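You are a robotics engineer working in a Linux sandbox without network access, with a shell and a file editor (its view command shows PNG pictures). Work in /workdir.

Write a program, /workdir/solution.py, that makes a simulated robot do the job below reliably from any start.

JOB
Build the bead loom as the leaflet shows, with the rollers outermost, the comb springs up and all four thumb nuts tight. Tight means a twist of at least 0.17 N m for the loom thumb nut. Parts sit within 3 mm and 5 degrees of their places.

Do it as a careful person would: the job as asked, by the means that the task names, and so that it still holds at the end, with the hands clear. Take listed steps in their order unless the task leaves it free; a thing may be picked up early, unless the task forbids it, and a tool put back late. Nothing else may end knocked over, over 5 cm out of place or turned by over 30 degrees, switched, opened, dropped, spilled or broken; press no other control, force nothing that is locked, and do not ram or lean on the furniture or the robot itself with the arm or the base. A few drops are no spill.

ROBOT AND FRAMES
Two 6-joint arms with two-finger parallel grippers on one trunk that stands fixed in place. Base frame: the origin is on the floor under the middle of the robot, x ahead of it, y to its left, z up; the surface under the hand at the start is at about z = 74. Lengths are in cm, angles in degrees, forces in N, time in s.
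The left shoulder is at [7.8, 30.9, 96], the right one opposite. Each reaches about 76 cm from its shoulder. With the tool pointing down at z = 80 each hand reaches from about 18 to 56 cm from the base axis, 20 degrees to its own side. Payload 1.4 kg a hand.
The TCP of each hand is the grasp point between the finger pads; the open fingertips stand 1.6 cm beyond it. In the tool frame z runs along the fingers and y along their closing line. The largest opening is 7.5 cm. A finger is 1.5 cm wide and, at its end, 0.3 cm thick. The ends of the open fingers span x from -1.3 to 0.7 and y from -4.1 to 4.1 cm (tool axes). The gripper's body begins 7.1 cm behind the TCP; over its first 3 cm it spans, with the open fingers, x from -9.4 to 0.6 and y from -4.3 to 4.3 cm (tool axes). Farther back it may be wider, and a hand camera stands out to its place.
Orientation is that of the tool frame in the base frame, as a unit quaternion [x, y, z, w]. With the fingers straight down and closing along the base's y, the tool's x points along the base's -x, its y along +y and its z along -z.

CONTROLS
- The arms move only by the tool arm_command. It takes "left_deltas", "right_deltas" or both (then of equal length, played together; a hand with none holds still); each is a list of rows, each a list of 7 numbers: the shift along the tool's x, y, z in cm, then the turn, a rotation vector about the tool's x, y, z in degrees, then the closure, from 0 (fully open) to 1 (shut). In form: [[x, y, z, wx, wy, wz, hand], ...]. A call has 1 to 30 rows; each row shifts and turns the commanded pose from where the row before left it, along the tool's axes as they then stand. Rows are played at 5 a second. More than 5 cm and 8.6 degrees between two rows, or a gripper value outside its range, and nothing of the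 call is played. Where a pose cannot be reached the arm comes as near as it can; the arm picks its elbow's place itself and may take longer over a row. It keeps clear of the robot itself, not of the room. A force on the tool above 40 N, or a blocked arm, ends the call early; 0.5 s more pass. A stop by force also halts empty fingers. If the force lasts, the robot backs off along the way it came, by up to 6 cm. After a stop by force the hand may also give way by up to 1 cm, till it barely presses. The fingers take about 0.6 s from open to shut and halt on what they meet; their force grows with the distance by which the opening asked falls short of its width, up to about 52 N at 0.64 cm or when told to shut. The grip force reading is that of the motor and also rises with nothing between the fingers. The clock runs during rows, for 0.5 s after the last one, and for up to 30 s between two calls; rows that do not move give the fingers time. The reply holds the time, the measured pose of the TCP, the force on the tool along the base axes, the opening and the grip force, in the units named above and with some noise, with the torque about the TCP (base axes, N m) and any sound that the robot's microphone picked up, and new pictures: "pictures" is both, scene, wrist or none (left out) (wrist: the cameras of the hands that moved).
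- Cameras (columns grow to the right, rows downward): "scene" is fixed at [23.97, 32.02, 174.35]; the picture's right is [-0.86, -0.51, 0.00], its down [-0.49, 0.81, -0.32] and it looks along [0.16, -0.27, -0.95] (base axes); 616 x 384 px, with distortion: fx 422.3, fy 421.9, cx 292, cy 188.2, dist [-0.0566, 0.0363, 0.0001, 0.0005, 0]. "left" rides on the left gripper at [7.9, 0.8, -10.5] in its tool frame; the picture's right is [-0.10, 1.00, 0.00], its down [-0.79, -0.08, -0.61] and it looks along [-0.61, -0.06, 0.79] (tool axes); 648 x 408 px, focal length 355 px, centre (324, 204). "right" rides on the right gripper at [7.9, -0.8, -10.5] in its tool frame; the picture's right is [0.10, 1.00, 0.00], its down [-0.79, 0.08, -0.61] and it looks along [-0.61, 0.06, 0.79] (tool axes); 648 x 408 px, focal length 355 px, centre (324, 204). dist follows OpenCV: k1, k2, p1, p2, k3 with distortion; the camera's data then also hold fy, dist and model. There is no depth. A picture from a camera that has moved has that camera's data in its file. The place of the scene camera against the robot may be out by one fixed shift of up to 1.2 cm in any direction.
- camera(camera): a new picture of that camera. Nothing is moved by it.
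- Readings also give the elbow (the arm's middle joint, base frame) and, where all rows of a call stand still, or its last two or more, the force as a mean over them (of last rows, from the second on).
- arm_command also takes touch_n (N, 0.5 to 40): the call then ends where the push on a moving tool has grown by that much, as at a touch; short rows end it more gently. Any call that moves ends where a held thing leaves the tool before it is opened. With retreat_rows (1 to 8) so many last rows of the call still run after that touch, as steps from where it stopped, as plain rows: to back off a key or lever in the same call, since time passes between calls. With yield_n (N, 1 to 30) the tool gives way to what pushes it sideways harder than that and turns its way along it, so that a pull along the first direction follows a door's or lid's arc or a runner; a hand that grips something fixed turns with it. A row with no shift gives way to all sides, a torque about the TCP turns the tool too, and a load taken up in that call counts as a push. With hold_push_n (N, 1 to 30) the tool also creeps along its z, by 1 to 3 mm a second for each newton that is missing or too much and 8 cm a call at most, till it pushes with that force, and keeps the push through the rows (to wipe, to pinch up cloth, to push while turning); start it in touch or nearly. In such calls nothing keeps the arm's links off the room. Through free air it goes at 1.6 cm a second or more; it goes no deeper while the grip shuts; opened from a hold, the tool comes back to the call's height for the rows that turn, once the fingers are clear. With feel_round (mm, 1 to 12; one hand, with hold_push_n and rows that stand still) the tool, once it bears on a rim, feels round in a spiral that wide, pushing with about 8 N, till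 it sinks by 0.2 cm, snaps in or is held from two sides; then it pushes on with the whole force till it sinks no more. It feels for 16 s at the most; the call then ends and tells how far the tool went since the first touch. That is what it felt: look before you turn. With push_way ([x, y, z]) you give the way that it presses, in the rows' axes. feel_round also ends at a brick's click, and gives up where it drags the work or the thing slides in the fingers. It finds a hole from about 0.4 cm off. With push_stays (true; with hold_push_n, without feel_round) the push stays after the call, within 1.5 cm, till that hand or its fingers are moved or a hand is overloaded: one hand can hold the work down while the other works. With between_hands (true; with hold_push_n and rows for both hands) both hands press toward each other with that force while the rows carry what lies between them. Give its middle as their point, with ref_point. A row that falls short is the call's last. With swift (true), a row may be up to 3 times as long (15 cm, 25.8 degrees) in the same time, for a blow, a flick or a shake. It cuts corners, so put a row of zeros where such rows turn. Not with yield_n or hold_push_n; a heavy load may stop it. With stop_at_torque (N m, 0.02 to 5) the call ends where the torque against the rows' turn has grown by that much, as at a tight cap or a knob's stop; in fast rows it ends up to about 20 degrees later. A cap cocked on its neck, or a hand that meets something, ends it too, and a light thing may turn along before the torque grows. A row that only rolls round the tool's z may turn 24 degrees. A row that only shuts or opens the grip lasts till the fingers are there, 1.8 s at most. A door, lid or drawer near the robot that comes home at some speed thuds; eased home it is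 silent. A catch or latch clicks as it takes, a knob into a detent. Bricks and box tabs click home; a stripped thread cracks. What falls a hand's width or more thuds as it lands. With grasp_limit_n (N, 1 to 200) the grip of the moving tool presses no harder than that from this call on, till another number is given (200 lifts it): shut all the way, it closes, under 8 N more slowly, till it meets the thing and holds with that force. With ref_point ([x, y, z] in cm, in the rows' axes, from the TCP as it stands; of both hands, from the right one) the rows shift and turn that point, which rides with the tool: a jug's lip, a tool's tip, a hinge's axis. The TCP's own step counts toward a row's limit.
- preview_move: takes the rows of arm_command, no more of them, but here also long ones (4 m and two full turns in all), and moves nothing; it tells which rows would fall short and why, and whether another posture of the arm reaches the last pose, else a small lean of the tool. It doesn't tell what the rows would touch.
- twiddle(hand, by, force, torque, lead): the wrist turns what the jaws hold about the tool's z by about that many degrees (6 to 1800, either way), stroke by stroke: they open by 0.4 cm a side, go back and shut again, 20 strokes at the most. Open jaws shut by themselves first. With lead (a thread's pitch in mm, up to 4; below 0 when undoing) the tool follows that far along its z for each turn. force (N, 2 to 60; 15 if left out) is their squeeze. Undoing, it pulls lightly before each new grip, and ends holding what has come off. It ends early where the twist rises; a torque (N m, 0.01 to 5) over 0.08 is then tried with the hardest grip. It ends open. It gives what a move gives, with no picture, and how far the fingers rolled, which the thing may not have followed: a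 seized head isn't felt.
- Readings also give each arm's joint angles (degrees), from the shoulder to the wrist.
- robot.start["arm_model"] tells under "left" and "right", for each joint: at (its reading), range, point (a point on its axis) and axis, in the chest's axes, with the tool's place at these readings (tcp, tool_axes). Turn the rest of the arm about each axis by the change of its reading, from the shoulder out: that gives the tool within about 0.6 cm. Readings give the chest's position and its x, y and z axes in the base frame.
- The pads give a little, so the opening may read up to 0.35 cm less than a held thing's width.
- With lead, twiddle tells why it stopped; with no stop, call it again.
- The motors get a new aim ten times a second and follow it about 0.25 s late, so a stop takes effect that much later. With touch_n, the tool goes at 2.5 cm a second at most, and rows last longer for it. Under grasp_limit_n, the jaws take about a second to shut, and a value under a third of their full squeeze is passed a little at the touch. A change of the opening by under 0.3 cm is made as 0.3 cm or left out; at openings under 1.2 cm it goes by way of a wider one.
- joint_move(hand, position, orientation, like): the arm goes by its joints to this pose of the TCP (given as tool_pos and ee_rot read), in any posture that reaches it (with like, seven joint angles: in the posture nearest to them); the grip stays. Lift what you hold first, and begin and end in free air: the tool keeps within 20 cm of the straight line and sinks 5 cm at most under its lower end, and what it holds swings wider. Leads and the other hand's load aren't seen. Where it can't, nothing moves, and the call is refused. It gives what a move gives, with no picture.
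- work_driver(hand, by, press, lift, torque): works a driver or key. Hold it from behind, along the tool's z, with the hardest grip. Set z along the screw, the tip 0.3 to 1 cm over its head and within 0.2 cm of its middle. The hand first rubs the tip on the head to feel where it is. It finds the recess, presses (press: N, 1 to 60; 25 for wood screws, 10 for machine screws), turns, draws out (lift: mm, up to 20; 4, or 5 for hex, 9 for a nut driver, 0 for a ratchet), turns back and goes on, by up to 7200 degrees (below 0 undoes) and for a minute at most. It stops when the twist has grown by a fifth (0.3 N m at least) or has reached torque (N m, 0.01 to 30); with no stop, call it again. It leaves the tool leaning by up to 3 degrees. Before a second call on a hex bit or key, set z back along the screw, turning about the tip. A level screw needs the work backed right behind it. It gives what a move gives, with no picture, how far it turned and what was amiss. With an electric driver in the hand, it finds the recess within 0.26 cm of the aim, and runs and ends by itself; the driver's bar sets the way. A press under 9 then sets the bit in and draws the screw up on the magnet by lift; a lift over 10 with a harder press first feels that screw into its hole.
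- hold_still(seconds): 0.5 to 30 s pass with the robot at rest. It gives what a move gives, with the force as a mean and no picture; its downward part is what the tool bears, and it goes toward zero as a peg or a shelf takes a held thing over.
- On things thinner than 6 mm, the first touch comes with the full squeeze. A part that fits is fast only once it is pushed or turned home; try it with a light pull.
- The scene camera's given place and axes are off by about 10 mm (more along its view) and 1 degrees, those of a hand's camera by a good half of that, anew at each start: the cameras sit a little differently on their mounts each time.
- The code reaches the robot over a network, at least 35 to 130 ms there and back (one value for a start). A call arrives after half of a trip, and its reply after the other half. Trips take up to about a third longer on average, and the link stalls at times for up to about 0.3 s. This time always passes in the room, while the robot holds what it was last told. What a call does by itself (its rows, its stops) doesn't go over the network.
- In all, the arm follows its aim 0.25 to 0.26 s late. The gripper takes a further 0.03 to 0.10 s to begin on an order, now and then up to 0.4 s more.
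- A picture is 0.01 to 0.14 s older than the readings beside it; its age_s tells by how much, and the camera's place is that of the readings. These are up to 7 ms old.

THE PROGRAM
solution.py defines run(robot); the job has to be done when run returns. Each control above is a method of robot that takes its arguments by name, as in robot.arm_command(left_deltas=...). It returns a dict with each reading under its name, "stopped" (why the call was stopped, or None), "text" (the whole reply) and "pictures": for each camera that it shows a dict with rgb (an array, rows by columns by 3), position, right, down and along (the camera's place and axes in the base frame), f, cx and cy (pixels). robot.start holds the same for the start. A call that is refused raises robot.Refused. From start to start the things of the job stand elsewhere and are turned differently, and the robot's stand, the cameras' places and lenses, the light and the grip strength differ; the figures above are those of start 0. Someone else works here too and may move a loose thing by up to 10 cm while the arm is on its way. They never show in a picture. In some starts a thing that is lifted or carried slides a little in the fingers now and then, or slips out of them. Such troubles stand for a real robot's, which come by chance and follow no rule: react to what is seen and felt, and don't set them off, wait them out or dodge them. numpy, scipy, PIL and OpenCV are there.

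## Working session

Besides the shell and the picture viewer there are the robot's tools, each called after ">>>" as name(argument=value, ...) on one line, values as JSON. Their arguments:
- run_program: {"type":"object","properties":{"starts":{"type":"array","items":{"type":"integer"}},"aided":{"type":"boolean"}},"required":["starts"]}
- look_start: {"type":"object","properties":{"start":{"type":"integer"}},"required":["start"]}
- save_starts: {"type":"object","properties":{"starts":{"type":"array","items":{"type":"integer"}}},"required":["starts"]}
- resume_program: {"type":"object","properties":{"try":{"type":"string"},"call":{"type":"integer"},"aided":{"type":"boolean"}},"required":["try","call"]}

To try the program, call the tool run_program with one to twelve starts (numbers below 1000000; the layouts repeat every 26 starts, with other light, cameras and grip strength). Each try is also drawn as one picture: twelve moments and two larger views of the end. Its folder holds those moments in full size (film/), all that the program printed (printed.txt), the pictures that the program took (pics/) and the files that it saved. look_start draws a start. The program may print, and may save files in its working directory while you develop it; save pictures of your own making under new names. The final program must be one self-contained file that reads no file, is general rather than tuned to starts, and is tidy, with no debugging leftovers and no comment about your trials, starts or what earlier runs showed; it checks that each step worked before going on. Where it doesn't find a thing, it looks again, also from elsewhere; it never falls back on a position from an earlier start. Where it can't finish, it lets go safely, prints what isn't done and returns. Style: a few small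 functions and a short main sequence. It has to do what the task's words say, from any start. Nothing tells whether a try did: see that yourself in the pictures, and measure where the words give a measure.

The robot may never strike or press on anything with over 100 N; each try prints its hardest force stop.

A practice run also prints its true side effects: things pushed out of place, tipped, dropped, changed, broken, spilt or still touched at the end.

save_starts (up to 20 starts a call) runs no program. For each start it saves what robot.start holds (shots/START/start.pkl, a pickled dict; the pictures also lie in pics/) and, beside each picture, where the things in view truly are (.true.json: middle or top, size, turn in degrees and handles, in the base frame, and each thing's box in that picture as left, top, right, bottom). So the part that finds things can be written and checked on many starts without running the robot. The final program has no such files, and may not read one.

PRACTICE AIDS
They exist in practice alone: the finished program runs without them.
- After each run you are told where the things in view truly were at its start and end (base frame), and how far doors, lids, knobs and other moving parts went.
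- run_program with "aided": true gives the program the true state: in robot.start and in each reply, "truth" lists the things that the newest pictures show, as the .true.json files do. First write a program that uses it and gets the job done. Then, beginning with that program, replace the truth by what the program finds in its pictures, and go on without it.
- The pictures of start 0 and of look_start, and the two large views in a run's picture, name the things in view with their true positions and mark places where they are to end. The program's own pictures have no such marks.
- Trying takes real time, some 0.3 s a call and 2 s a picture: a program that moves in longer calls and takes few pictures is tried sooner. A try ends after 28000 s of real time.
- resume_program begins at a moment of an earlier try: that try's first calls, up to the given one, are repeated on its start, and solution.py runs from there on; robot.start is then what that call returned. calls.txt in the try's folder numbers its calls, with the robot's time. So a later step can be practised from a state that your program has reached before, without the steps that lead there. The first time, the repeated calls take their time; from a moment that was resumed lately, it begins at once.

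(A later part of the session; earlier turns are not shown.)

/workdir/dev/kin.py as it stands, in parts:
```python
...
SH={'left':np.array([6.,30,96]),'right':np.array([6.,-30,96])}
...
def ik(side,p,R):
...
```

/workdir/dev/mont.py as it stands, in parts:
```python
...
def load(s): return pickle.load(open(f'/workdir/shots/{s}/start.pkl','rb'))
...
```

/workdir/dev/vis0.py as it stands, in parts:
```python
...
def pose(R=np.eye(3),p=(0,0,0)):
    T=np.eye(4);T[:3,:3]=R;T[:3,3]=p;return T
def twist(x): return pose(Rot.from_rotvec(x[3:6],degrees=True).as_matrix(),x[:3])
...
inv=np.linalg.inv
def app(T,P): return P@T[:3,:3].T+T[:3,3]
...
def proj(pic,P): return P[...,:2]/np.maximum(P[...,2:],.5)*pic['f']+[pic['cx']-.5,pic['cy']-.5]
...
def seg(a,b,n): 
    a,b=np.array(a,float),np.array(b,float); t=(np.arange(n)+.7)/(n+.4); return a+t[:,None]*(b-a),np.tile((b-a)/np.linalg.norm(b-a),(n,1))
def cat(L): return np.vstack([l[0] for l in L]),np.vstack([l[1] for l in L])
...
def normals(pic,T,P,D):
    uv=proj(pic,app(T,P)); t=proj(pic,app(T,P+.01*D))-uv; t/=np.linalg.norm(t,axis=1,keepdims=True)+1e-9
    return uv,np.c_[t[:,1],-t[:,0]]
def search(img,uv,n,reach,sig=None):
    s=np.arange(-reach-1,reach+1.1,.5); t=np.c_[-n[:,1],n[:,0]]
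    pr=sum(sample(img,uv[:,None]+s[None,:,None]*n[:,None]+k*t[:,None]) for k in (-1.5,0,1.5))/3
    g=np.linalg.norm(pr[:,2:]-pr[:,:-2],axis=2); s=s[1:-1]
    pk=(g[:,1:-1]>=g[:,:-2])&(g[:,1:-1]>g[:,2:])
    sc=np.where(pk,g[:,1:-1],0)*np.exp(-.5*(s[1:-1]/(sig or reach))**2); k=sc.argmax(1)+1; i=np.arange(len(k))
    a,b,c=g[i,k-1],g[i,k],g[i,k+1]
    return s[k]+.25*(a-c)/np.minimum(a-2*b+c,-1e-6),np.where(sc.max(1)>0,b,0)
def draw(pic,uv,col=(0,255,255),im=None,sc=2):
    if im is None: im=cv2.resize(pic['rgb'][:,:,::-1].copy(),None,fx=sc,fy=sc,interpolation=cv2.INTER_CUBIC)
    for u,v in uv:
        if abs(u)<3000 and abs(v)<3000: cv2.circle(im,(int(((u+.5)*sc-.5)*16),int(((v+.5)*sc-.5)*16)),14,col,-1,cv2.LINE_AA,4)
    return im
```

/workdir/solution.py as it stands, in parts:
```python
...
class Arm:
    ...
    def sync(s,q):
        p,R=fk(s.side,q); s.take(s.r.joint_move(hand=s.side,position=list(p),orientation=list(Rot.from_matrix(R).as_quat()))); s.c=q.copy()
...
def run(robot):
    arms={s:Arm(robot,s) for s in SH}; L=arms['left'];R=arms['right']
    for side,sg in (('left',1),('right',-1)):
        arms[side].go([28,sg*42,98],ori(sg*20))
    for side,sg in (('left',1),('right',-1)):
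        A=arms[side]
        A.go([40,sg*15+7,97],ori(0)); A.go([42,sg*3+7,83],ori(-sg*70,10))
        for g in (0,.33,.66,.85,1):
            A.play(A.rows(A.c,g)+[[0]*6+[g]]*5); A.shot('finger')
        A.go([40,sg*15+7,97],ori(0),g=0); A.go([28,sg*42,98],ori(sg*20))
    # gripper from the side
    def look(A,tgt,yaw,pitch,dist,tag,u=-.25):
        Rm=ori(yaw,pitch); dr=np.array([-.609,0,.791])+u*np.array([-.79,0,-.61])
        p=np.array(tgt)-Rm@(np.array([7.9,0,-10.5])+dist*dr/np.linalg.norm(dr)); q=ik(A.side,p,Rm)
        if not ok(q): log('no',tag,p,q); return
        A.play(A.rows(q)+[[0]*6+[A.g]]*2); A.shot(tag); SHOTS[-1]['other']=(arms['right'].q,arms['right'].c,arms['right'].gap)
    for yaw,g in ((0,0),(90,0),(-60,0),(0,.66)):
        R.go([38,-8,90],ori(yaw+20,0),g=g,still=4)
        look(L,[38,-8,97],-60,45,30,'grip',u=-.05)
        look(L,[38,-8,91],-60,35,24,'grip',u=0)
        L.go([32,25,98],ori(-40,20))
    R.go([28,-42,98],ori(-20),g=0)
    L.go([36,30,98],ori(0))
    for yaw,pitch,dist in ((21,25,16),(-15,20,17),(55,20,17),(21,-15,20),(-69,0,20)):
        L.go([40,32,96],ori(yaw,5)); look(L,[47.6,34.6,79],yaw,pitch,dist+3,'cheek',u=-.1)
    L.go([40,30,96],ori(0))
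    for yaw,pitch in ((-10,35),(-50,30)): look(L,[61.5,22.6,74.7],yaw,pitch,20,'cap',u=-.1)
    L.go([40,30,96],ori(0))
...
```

View /workdir/view/a.png

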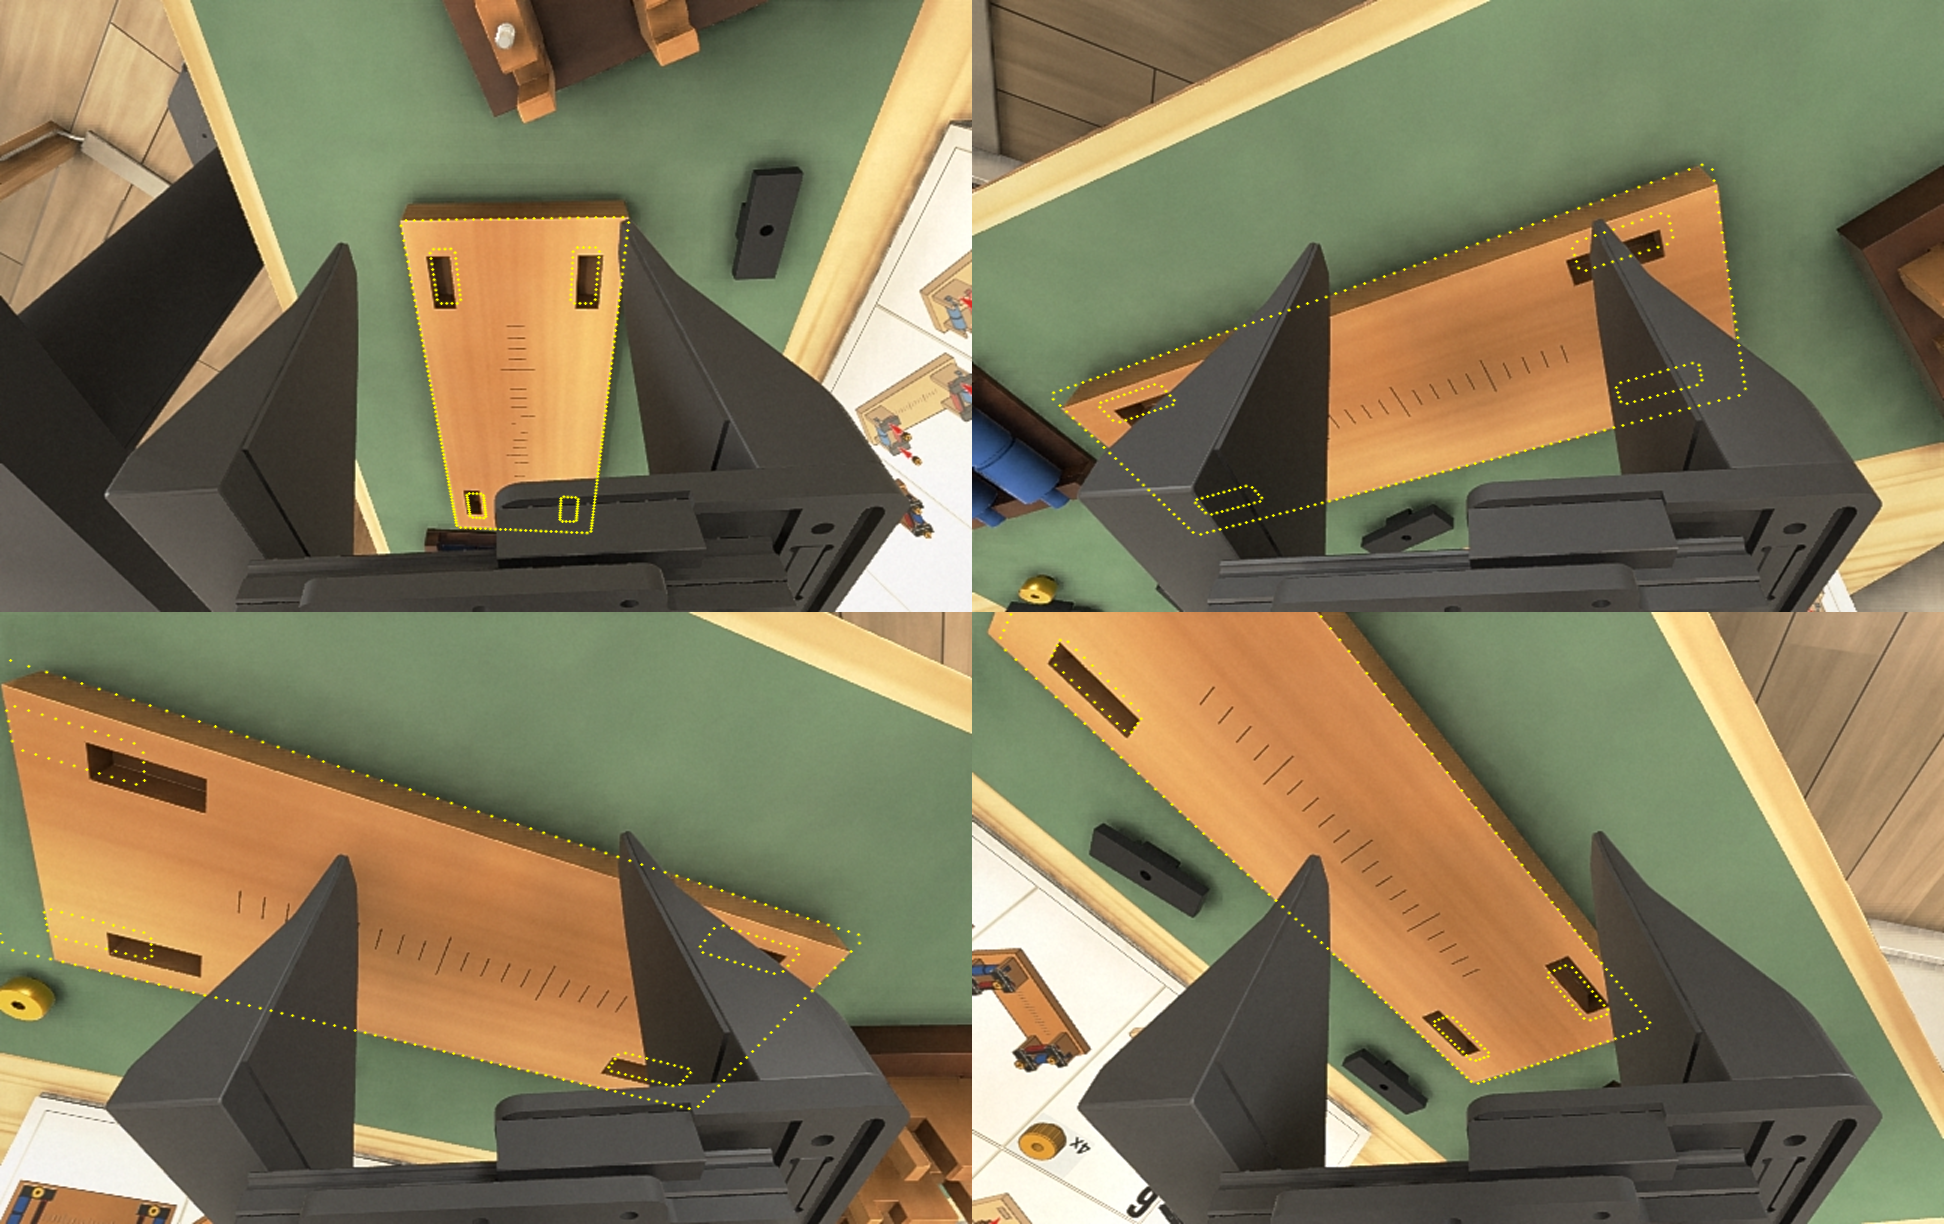

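View /workdir/view/b.png

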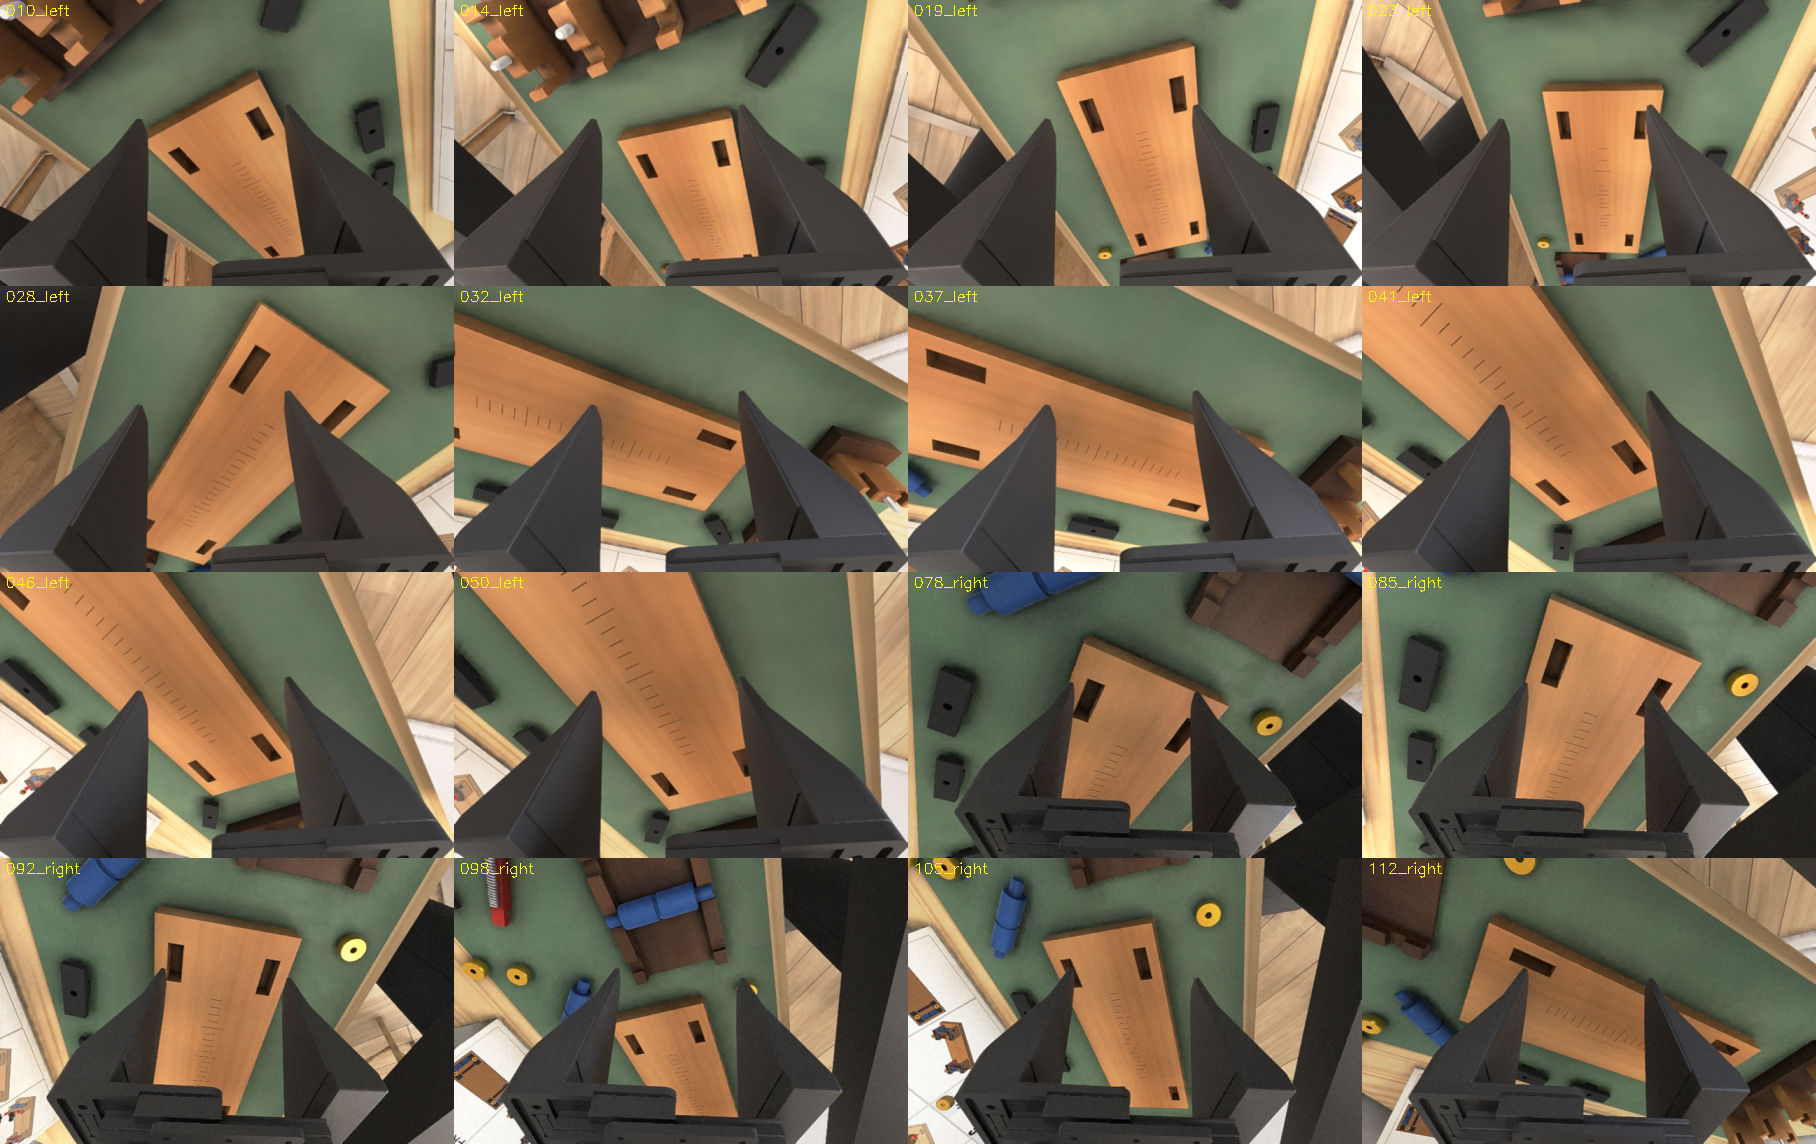

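```bash
cd /workdir; cat > dev/mock.py <<'E'
import sys,pickle,os,runpy; sys.path.insert(0,'/workdir/dev')
from kin import *
class M:
    class Refused(Exception): pass
    def __init__(s,st):
        s.start=pickle.load(open(f'/workdir/shots/{st}/start.pkl','rb')); s.d=dict(s.start); s.d.setdefault('pictures',{c:s.start.get(c) for c in ('left','right','scene')})
        s.T={k:(np.array(s.d[k+'_tool_pos']),Rot.from_quat(s.d[k+'_ee_rot']).as_matrix()) for k in SH}
    def out(s):
        for k,(p,R) in s.T.items():
            s.d[k+'_tool_pos']=p;s.d[k+'_ee_rot']=Rot.from_matrix(R).as_quat(); q=ik(k,p,R); g=1 if k=='left' else -1
            s.d[k+'_joint angles']=[-g*q[0],q[1],0,q[2],q[3],90+g*q[4],g*q[5]]
        return dict(s.d)
    def joint_move(s,hand,position,orientation,**k): s.T[hand]=(np.array(position),Rot.from_quat(orientation).as_matrix()); return s.out()
    def arm_command(s,**k):
        for h in SH:
            for r in k.get(h+'_deltas',[]):
                p,R=s.T[h]; s.T[h]=(p+R@r[:3],R@Rot.from_rotvec(r[3:6],degrees=True).as_matrix())
        return s.out()
    def camera(s,camera): return s.out()
    def hold_still(s,seconds): return s.out()
os.makedirs('/tmp/mock',exist_ok=True); os.chdir('/tmp/mock')
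runpy.run_path('/workdir/solution.py')['run'](M(int(sys.argv[1]))); print(open('log.txt').read())
E
sed -i 's/A.go(\[40,sg\*15+7,97\],ori(0)/A.go([36,sg*18,94],ori(0)/g; s/R.go(\[38,-8,90\]/R.go([36,-10,88]/; s/\[38,-8,97\]/[36,-10,95]/; s/\[38,-8,91\]/[36,-10,89]/' solution.py; python3 dev/mock.py 0
```

```text
no cheek [45.95 33.97 88.82] [ 8.35 61.51 36.98 96.16 -3.25 12.24]
```

>>> run_program(starts=[0], aided=true)

```text
start 0: the program ran to its end; ended at 244 s after 188 calls; force stops 0; side effects: none; picture: runs/008_start0/film.png
truly, at the start (base frame, cm): loom base middle [47.3, 7.1, 75.1], turned -90.0 degrees; loom cheek middle [47.6, 34.6, 78.5], turned -69.0 degrees; saddle cap middle [61.5, 22.6, 74.7], turned -87.0 degrees; loom cheek middle [52.8, 36.6, 78.5], turned 111.0 degrees; saddle cap middle [60.7, 1.1, 74.7], turned -74.0 degrees; loom cheek middle [57.9, 38.5, 78.5], turned -69.0 degrees; saddle cap middle [63.3, -19.7, 74.7], turned 169.0 degrees; loom cheek middle [63.1, 40.5, 78.5], turned -69.0 degrees; saddle cap middle [61.1, -32.2, 74.7], turned 48.0 degrees; warp roller middle [42.3, -16.7, 75.9], turned -90.0 degrees; comb bar middle [42.3, -26.9, 75.9], turned -90.0 degrees; warp roller middle [42.3, -22.1, 75.9], turned -90.0 degrees; comb bar middle [42.3, -31.5, 75.9], turned -90.0 degrees; loom thumb nut middle [34.3, -37.8, 74.7], turned -52.0 degrees; loom thumb nut middle [58.8, -12.8, 74.7], turned -26.0 degrees; loom thumb nut middle [53.1, -36.3, 74.7], turned -46.0 degrees
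truly, at the end (base frame, cm): loom base middle [47.3, 7.1, 75.1], turned -90.0 degrees; loom cheek middle [47.6, 34.6, 78.5], turned -69.0 degrees; saddle cap middle [61.5, 22.6, 74.7], turned -87.0 degrees; loom cheek middle [52.8, 36.6, 78.5], turned 111.0 degrees; saddle cap middle [60.7, 1.1, 74.7], turned -74.0 degrees; loom cheek middle [57.9, 38.5, 78.5], turned -69.0 degrees; saddle cap middle [63.3, -19.7, 74.7], turned 169.0 degrees; loom cheek middle [63.1, 40.5, 78.5], turned -69.0 degrees; saddle cap middle [61.1, -32.2, 74.7], turned 48.0 degrees; warp roller middle [42.3, -16.7, 75.9], turned -90.0 degrees; comb bar middle [42.3, -26.9, 75.9], turned -90.0 degrees; warp roller middle [42.3, -22.1, 75.9], turned -90.0 degrees; comb bar middle [42.3, -31.5, 75.9], turned -90.0 degrees; loom thumb nut middle [34.3, -37.8, 74.7], turned -52.0 degrees; loom thumb nut middle [58.8, -12.8, 74.7], turned -26.0 degrees; loom thumb nut middle [53.1, -36.3, 74.7], turned -46.0 degrees
```

```bash
cd /workdir; rm view/*; cat runs/008_start0/log.txt; python3 - <<'E'
import pickle,numpy as np,cv2
o=np.array(pickle.load(open('runs/008_start0/pulse.pkl','rb')))
ims=[]
for j in range(6):
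    im=np.full((300,400,3),255,np.uint8); a,d=o[:,0,j],o[:,1,j]; s=abs(a).max()
    cv2.line(im,(0,150),(400,150),(200,200,200));cv2.line(im,(200,0),(200,300),(200,200,200))
    for k in (-1,-.5,.5,1): cv2.line(im,(0,int(150-k*100)),(400,int(150-k*100)),(230,230,200))
    for x,y in zip(a,d): cv2.circle(im,(int(200+x/s*195),int(150-y*100)),2,(0,0,0),-1)
    cv2.putText(im,f'j{j+1} max {s:.1f}; lines .5deg',(5,15),0,.5,(0,0,255)); ims.append(im)
cv2.imwrite('view/a.png',np.vstack([np.hstack(ims[:3]),np.hstack(ims[3:])]))
S=pickle.load(open('runs/008_start0/shots.pkl','rb'))
print([(i,s['tag']) for i,s in enumerate(S)])
ims=[s['pic']['rgb'][::-1,::-1,::-1] for s in S if s['tag']=='grip'][:7]+[s['pic']['rgb'][::-1,::-1,::-1] for s in S if s['tag']=='finger'][2:5:2]
while len(ims)%3: ims.append(ims[0]*0)
cv2.imwrite('view/b.png',np.vstack([np.hstack(ims[i:i+3]) for i in range(0,len(ims),3)]))
E
```

```text
no cheek [45.95 33.97 88.82] [ 8.35 61.51 36.98 96.16 -3.25 12.24]
[(0, 'finger'), (1, 'finger'), (2, 'finger'), (3, 'finger'), (4, 'finger'), (5, 'finger'), (6, 'finger'), (7, 'finger'), (8, 'finger'), (9, 'finger'), (10, 'grip'), (11, 'grip'), (12, 'grip'), (13, 'grip'), (14, 'grip'), (15, 'grip'), (16, 'grip'), (17, 'grip'), (18, 'cheek'), (19, 'cheek'), (20, 'cheek'), (21, 'cheek'), (22, 'cap'), (23, 'cap'), (24, 'tray'), (25, 'tray'), (26, 'tray'), (27, 'tray'), (28, 'tray'), (29, 'nut'), (30, 'nut')]
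```

View /workdir/view/a.png

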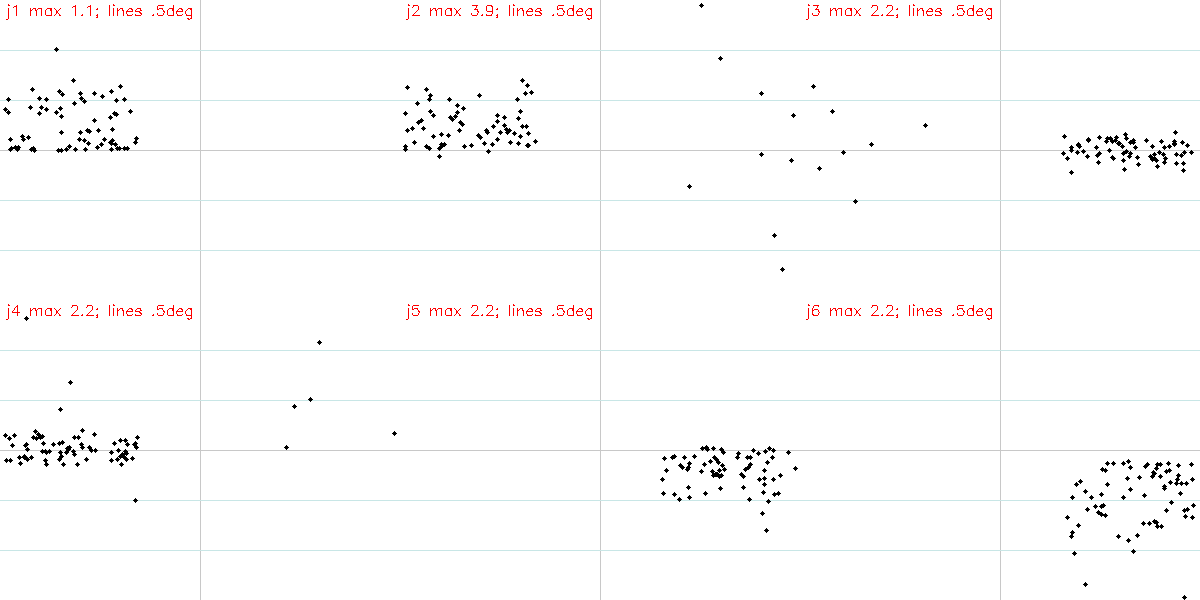

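View /workdir/view/b.png

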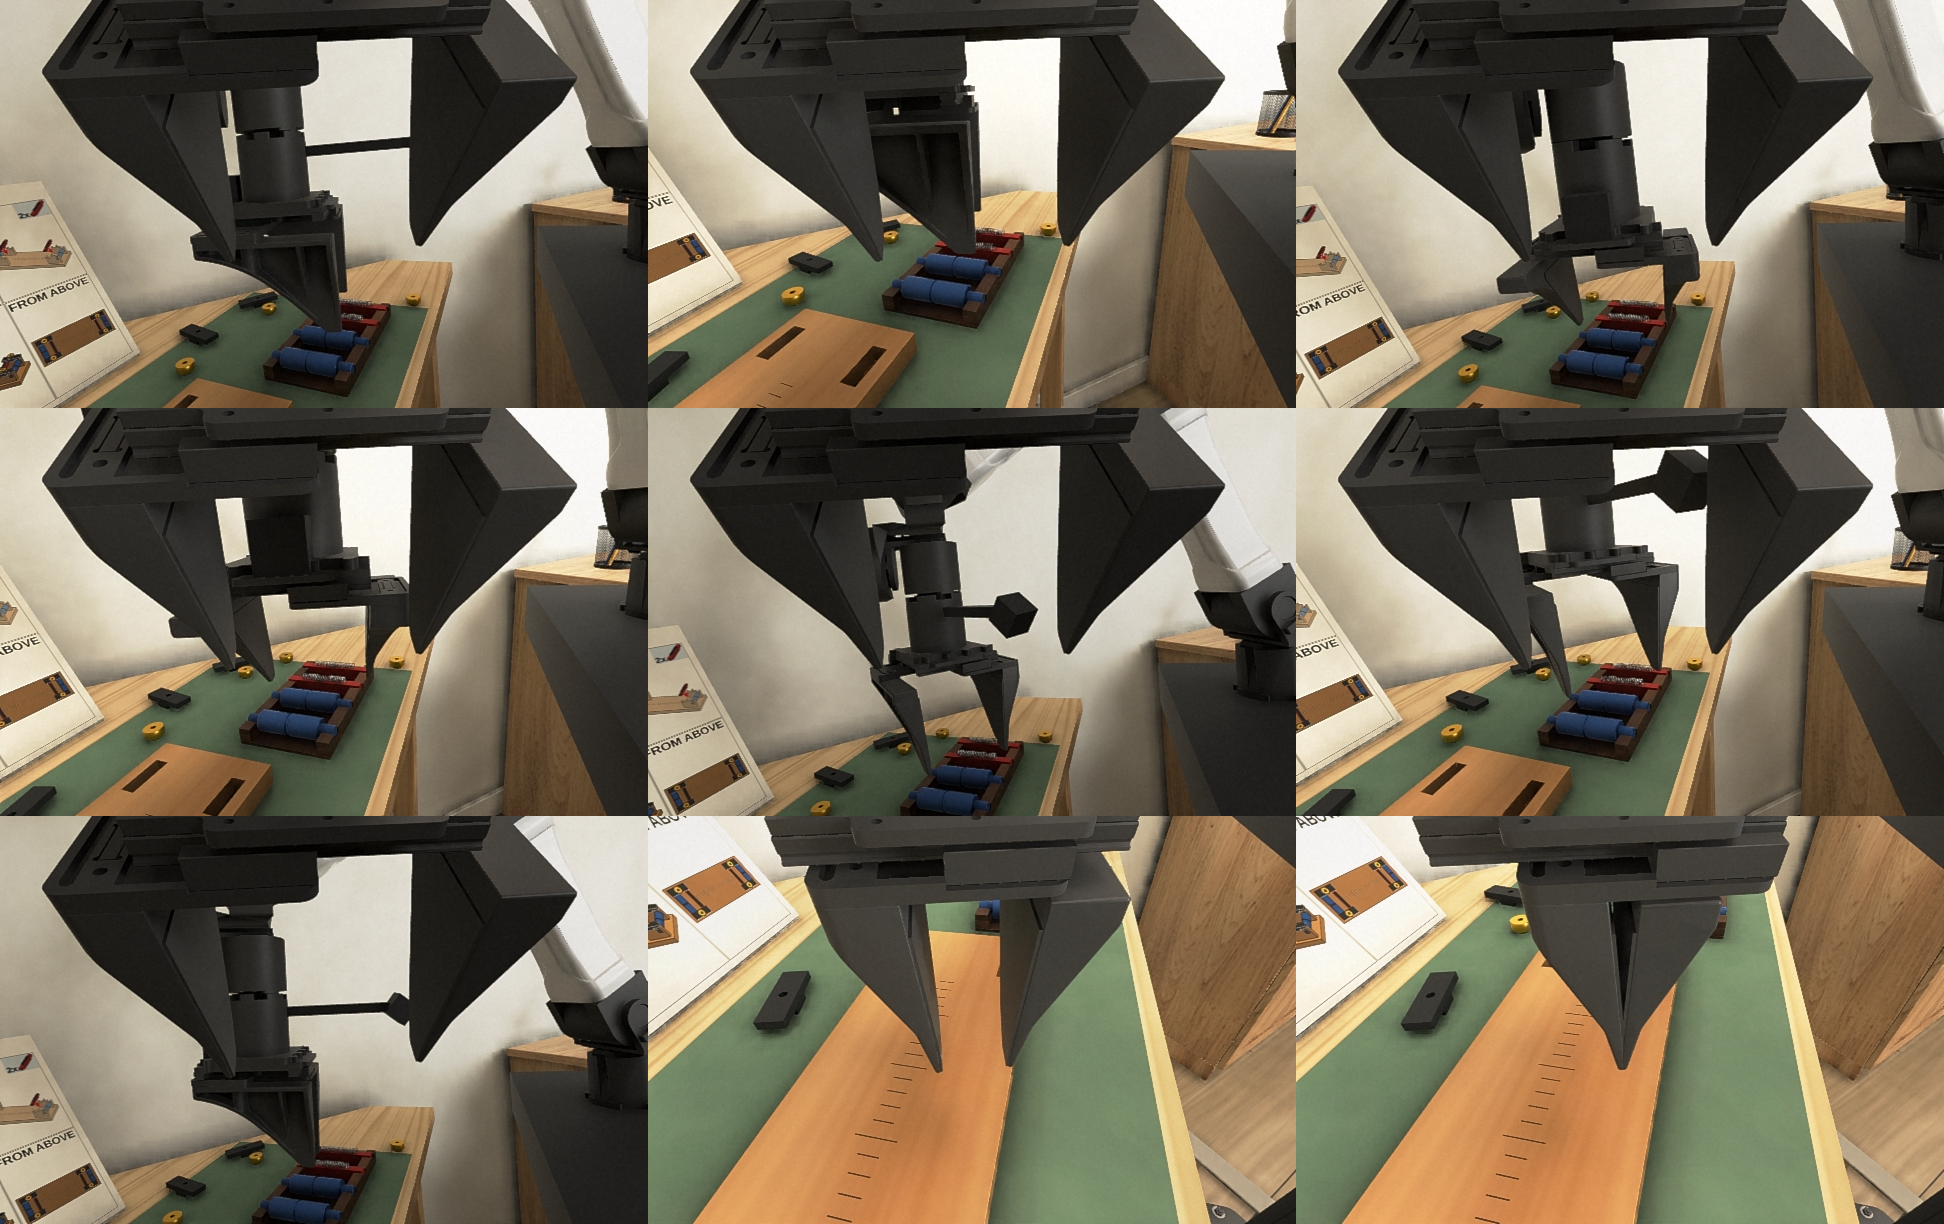

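```bash
cd /workdir; python3 - <<'E'
import pickle,numpy as np,cv2
np.set_printoptions(precision=1,suppress=True,linewidth=200)
S=pickle.load(open('runs/008_start0/shots.pkl','rb'))
for i,s in enumerate(S):
    if i in (0,5) or i>9 and i not in (13,14,15,16): print(i,s['tag'],s['side'],s['c'],s['q']-s['c'],s['gap'])
print([s['gap'] for s in S[:10]])
im=S[11]['pic']['rgb'][::-1,::-1,::-1][80:270,180:380]
g=(255*(im/255.)**.5).astype(np.uint8)
im2=S[2]['pic']['rgb'][::-1,::-1,::-1][80:270,220:420]
g2=(255*(im2/255.)**.5).astype(np.uint8)
cv2.imwrite('view/a.png',cv2.resize(np.hstack([g,g2]),None,fx=4,fy=4,interpolation=cv2.INTER_CUBIC))
E
```

```text
0 finger left [-30.3  37.2  88.9  46.2  -6.4 -39.2] [ 0.5 -1.4  0.9  0.7  0.9  1. ] 7.49
5 finger right [44.1 58.6 50.4 62.   4.4 25.6] [-0.  -0.7 -0.2  1.8 -1.1 -1.1] 7.49
10 grip left [-46.3 -15.4 125.5  25.8  -9.7  -9.8] [ 0.1  0.7 -0.6  1.2  1.3  1.2] 7.46
11 grip left [-49.8   7.9 113.8  23.7  -5.8  -8.4] [ 0.3 -0.8  1.   1.3 -0.7  0. ] 7.46
12 grip left [-46.3 -15.4 125.5  25.8  -9.7  -9.8] [ 0.5  1.3 -0.8  1.  -0.5 -1.2] 7.46
17 grip left [-49.8   7.9 113.8  23.7  -5.8  -8.4] [ 1.8 -9.1  5.8  1.3 -2.6 -1.6] 7.46
18 cheek left [  3.2  19.5 118.   18.6   7.4  16.2] [ 4.7 -3.4  0.8  0.8 -5.8 -3.5] 7.46
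19 cheek left [  9.9  21.5 111.2  29.   -8.3 -23.6] [ 3.8 -3.5  0.2  2.3 -3.6 -2.1] 7.46
20 cheek left [ -0.8  26.6 103.1  38.7  16.4  54.1] [ 4.2 -4.8  1.7  0.4 -5.2 -4.1] 7.46
21 cheek left [  6.1  35.3  81.   63.7  -0.  -75.1] [ 3.8 -4.7  4.3 -0.1 -4.5 -3.1] 7.46
22 cap left [-7.  41.9 98.3  4.9 -1.7 -2.5] [ 3.  -5.5  2.6  0.6 -3.1 -1.2] 7.46
23 cap left [  0.4  52.9  72.7  34.2 -22.6 -46.3] [ 2.2 -5.7  4.8 -1.6 -2.7 -0.4] 7.46
24 tray right [ 9.  32.5 99.  48.5 -0.  -9. ] [-0.4 -1.3 -0.5  1.4  0.4  0.7] 7.46
25 tray right [ 15.   30.7 101.9  47.4  -0.   75. ] [-0.5 -0.8 -0.9  1.4  0.4 -0.5] 7.46
26 tray right [  0.4  28.3 105.7  45.9  -0.  -90.4] [-0.6 -1.3 -0.4  1.5  0.4  1.1] 7.46
27 tray right [ 13.6  25.7 116.   34.6 -29.8 -82.6] [-0.2 -1.  -0.7  1.4  1.2  1. ] 7.46
28 tray right [  6.5   8.5 143.4  -1.8  -3.3  -5.7] [ 0.3  0.6 -0.3  1.9  1.3 -0.7] 7.46
29 nut right [-14.3  22.4 120.8  36.8  -0.   14.3] [ 0.2 -1.4  1.3 -1.2 -1.  -0.7] 7.46
30 nut right [-10.6   3.5 151.7   1.   -8.1 -17.7] [-0.6  1.1 -0.9  2.   1.2  0.9] 7.46
[7.49, 5.0, 2.59, 1.08, 0.0, 7.49, 5.0, 2.59, 1.08, 0.0]
```

View /workdir/view/a.png

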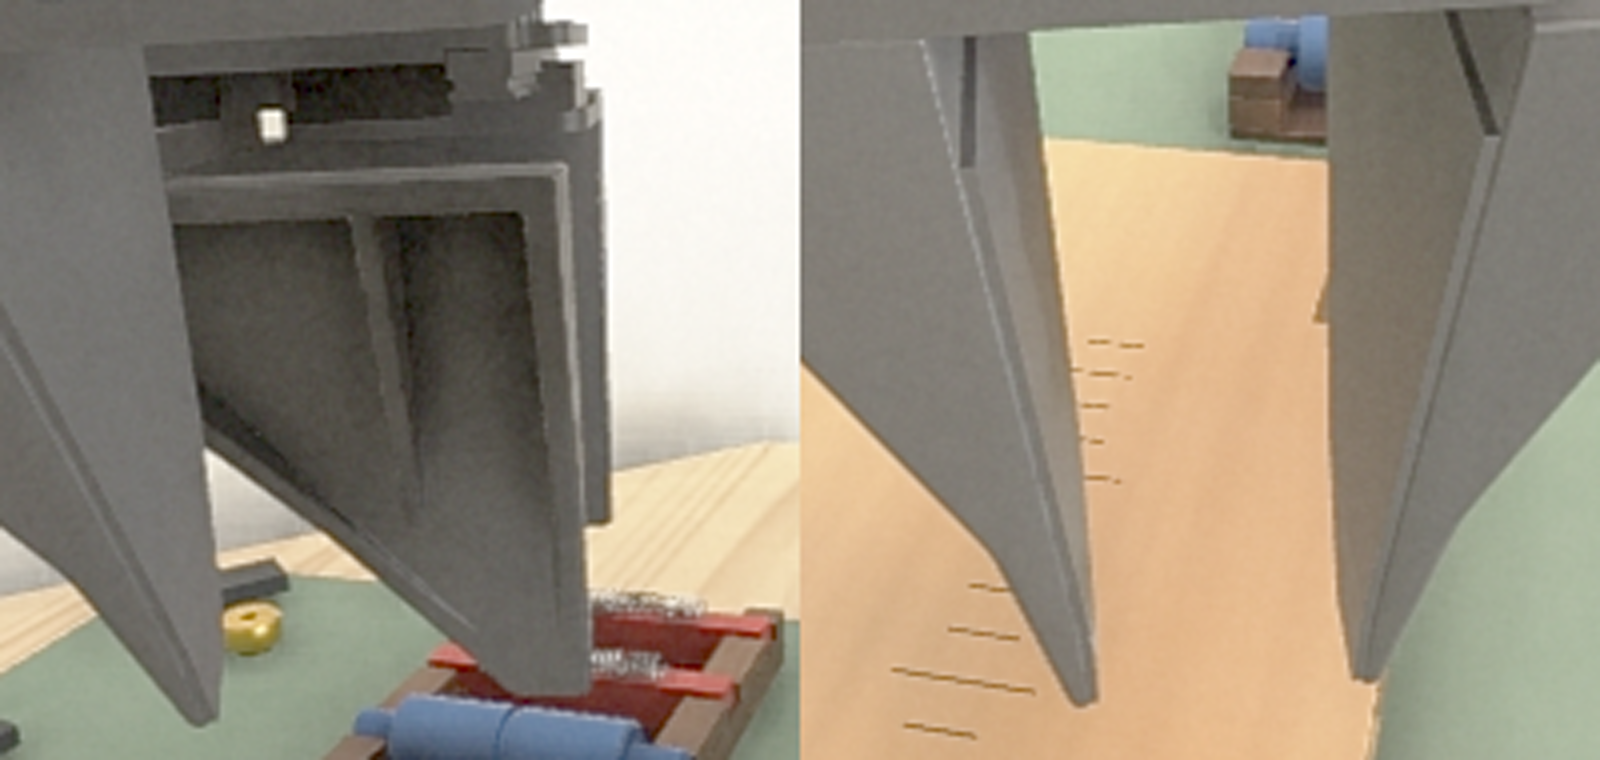

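```bash
cd /workdir
cat > dev/fing1.py <<'E'
import sys; sys.path.insert(0,'/workdir/dev')
from vis0 import *
def nominal(side):
    s=1 if side=='left' else -1
    al=np.array([-.609,-s*.0595,.791]);r=np.array([-s*.0976,.9952,0]); al/=np.linalg.norm(al); r-=al*(r@al); r/=np.linalg.norm(r)
    return pose(np.c_[r,np.cross(al,r),al],[7.94,s*.77,-10.48])
if __name__=='__main__':
    S=pickle.load(open('/workdir/runs/008_start0/shots.pkl','rb'))
    X=twist([-.1,.11,-.84,0,-.3,.24])@nominal('left')
    def back(u,v,ax,val,X=X):
        d=X[:3,:3]@[(u-323.5)/354.7,(v-203.5)/354.7,1]; return X[:3,3]+d*(val-X[ax,3])/d[ax]
    for n,(a,b) in dict(tipL=(1085,705),kinkL=(990,548),padL=(968,167),tipRi=(1355,680),tipRo=(1378,678),kinkR=(1458,522),padR=(1492,135),padRo=(1503,135)).items():
        print(n,back(647-(220+(a-800)/4),407-(80+b/4),0,.65))
    for n,(u,v) in dict(tipLi=(231,163),tipLo=(226,163),baseL=(71,330),baseL2=(85,305),tipRi=(415,147),tipRo=(421,147),r1=(452,190),r2=(562,268),r3=(606,336)).items(): print(n,back(u,v,0,.65))
    for n,(u,v,y) in dict(l1=(238,182,-3.75),l2=(238,260,-3.75),l3=(236,365,-3.75),r1=(413,166,3.75),r2=(424,250,3.75),r3=(434,316,3.75)).items(): print(n,back(u,v,1,y))
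E
python3 dev/fing1.py
```

```text
tipL [0.65 1.49 1.32]
kinkL [ 0.65  2.1  -1.47]
padL [ 0.65  1.73 -5.51]
tipRi [ 0.65 -1.26  1.3 ]
tipRo [ 0.65 -1.5   1.3 ]
kinkR [ 0.65 -1.98 -1.29]
padR [ 0.65 -1.63 -5.49]
padRo [ 0.65 -1.7  -5.49]
tipLi [ 0.65 -3.64  1.23]
tipLo [ 0.65 -3.86  1.27]
baseL [ 0.65 -6.14 -6.26]
baseL2 [ 0.65 -6.19 -5.51]
tipRi [0.65 3.83 1.19]
tipRo [0.65 4.06 1.15]
r1 [ 0.65  4.43 -1.8 ]
r2 [ 0.65  6.12 -5.34]
r3 [ 0.65  6.05 -7.19]
l1 [-0.6  -3.75  1.68]
l2 [-2.68 -3.75 -1.06]
l3 [-4.91 -3.75 -4.4 ]
r1 [-0.09  3.75  0.97]
r2 [-2.2   3.75 -1.7 ]
r3 [-3.5   3.75 -3.72]
```

```bash
cd /workdir; cat > dev/fing2.py <<'E'
import sys; sys.path.insert(0,'/workdir/dev')
from vis0 import *
from fing1 import nominal
S=pickle.load(open('/workdir/runs/008_start0/shots.pkl','rb'))[:10]
# g: xf,t0,t1,z1,t2,x2, xt,xb,ti,  t_in0
g0=np.array([.65,.28,.75,-1.1,2.3,.65,-.7,-5.2,.35,0.,.65])
def model(g,gap,cy):
    xf,t0,t1,z1,t2,x2,xt,xb,ti,tin,x1=g; L=[]
    for s in (-1,1):
        y=lambda t:s*(gap/2+t)
        L+=[seg((xf,y(t0),1.45),(x1,y(t1),z1+.15),8),seg((x1,y(t1),z1),(x2,y(t2),-4.6),12),seg((xf,y(.05),1.6),(xf,y(t0-.05),1.6),2)]
        if s*(s*gap/2-cy)>.6: L+=[seg((xt,y(tin),1.6),(xb,y(ti),-4.4),16),seg((xf,y(tin),1.6),(xt,y(tin),1.6),4)]
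        elif s*(s*gap/2-cy)<-.1 and gap>.5: L+=[seg((xf,y(tin),1.6),(xf,y(tin+.1),-.5),6)]
    return cat(L)
z=np.r_[g0,[-.1,.11,-.54,0,-.3,.24],[.11,.56,.31,.08,-.16,.13]]
def Tof(z,s): return inv(twist(z[11:17] if s['side']=='left' else z[17:23])@nominal(s['side']))
for s in S: s['img']=cv2.GaussianBlur(s['pic']['rgb'].astype(np.float32),(0,0),.7); s['cy']=.9 if s['side']=='left' else -.2
for reach in (10,10,6,4,3,2,2):
    for s in S:
        P,D=model(z[:11],s['gap'],s['cy']); uv,n=normals(s['pic'],Tof(z,s),P,D); off,sg=search(s['img'],uv,n,reach); s['m']=(uv+off[:,None]*n,n,sg>12)
    def f(z):
        r=[]
        for s in S:
            tg,n,k=s['m']; P,D=model(z[:11],s['gap'],s['cy']); r.append(((proj(s['pic'],app(Tof(z,s),P))-tg)*n).sum(1)[k])
        return np.r_[np.concatenate(r),(z[:11]-g0)/np.r_[.001,.5,.5,.5,.5,.02,.5,.5,.5,.2,.02]*.1,z[11:]/.6*.1]
    r=least_squares(f,z,loss='cauchy',f_scale=reach/5); z=r.x; print(reach,np.median(abs(r.fun)).round(3),z)
ims=[]
for s in (S[0],S[2],S[4],S[5],S[7],S[8]):
    P,D=model(z[:11],s['gap'],s['cy']); ims.append(draw(s['pic'],proj(s['pic'],app(Tof(z,s),P)),sc=2)[240:680,300:960])
cv2.imwrite('/workdir/view/a.png',np.vstack([np.hstack(ims[:3]),np.hstack(ims[3:])]))
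E
python3 dev/fing2.py
```

```text
10 0.359 [ 0.65  0.28  0.65 -1.1   2.21  0.71 -0.75 -5.66  0.23 -0.01  0.77 -0.04  0.04 -0.61 -0.11 -0.74 -0.39  0.2   0.5   0.47  0.14 -0.55 -0.34]
10 0.348 [ 0.65  0.28  0.65 -1.09  2.17  0.65 -0.78 -5.9   0.24 -0.01  0.72 -0.09  0.04 -0.59 -0.12  0.18 -0.38  0.18  0.5   0.48  0.11  0.34 -0.39]
6 0.256 [ 0.65  0.29  0.69 -1.03  2.19  0.63 -0.78 -5.71  0.21 -0.    0.66 -0.07  0.04 -0.64 -0.08  0.35 -0.35  0.21  0.5   0.42  0.09  0.49 -0.42]
4 0.189 [ 0.65  0.3   0.71 -1.    2.2   0.61 -0.79 -5.76  0.22  0.    0.63 -0.06  0.05 -0.67 -0.04  0.45 -0.31  0.22  0.5   0.41  0.09  0.61 -0.42]
3 0.155 [ 0.65  0.31  0.71 -1.01  2.21  0.6  -0.79 -5.71  0.22  0.01  0.63 -0.05  0.05 -0.68 -0.02  0.45 -0.3   0.23  0.5   0.39  0.08  0.62 -0.43]
2 0.12 [ 0.65  0.31  0.72 -1.    2.21  0.61 -0.81 -5.67  0.22  0.01  0.63 -0.04  0.05 -0.7  -0.01  0.43 -0.3   0.25  0.5   0.37  0.07  0.61 -0.46]
2 0.118 [ 0.65  0.31  0.72 -0.99  2.21  0.6  -0.81 -5.71  0.23  0.01  0.62 -0.04  0.05 -0.7  -0.    0.47 -0.31  0.24  0.5   0.38  0.06  0.65 -0.46]
```

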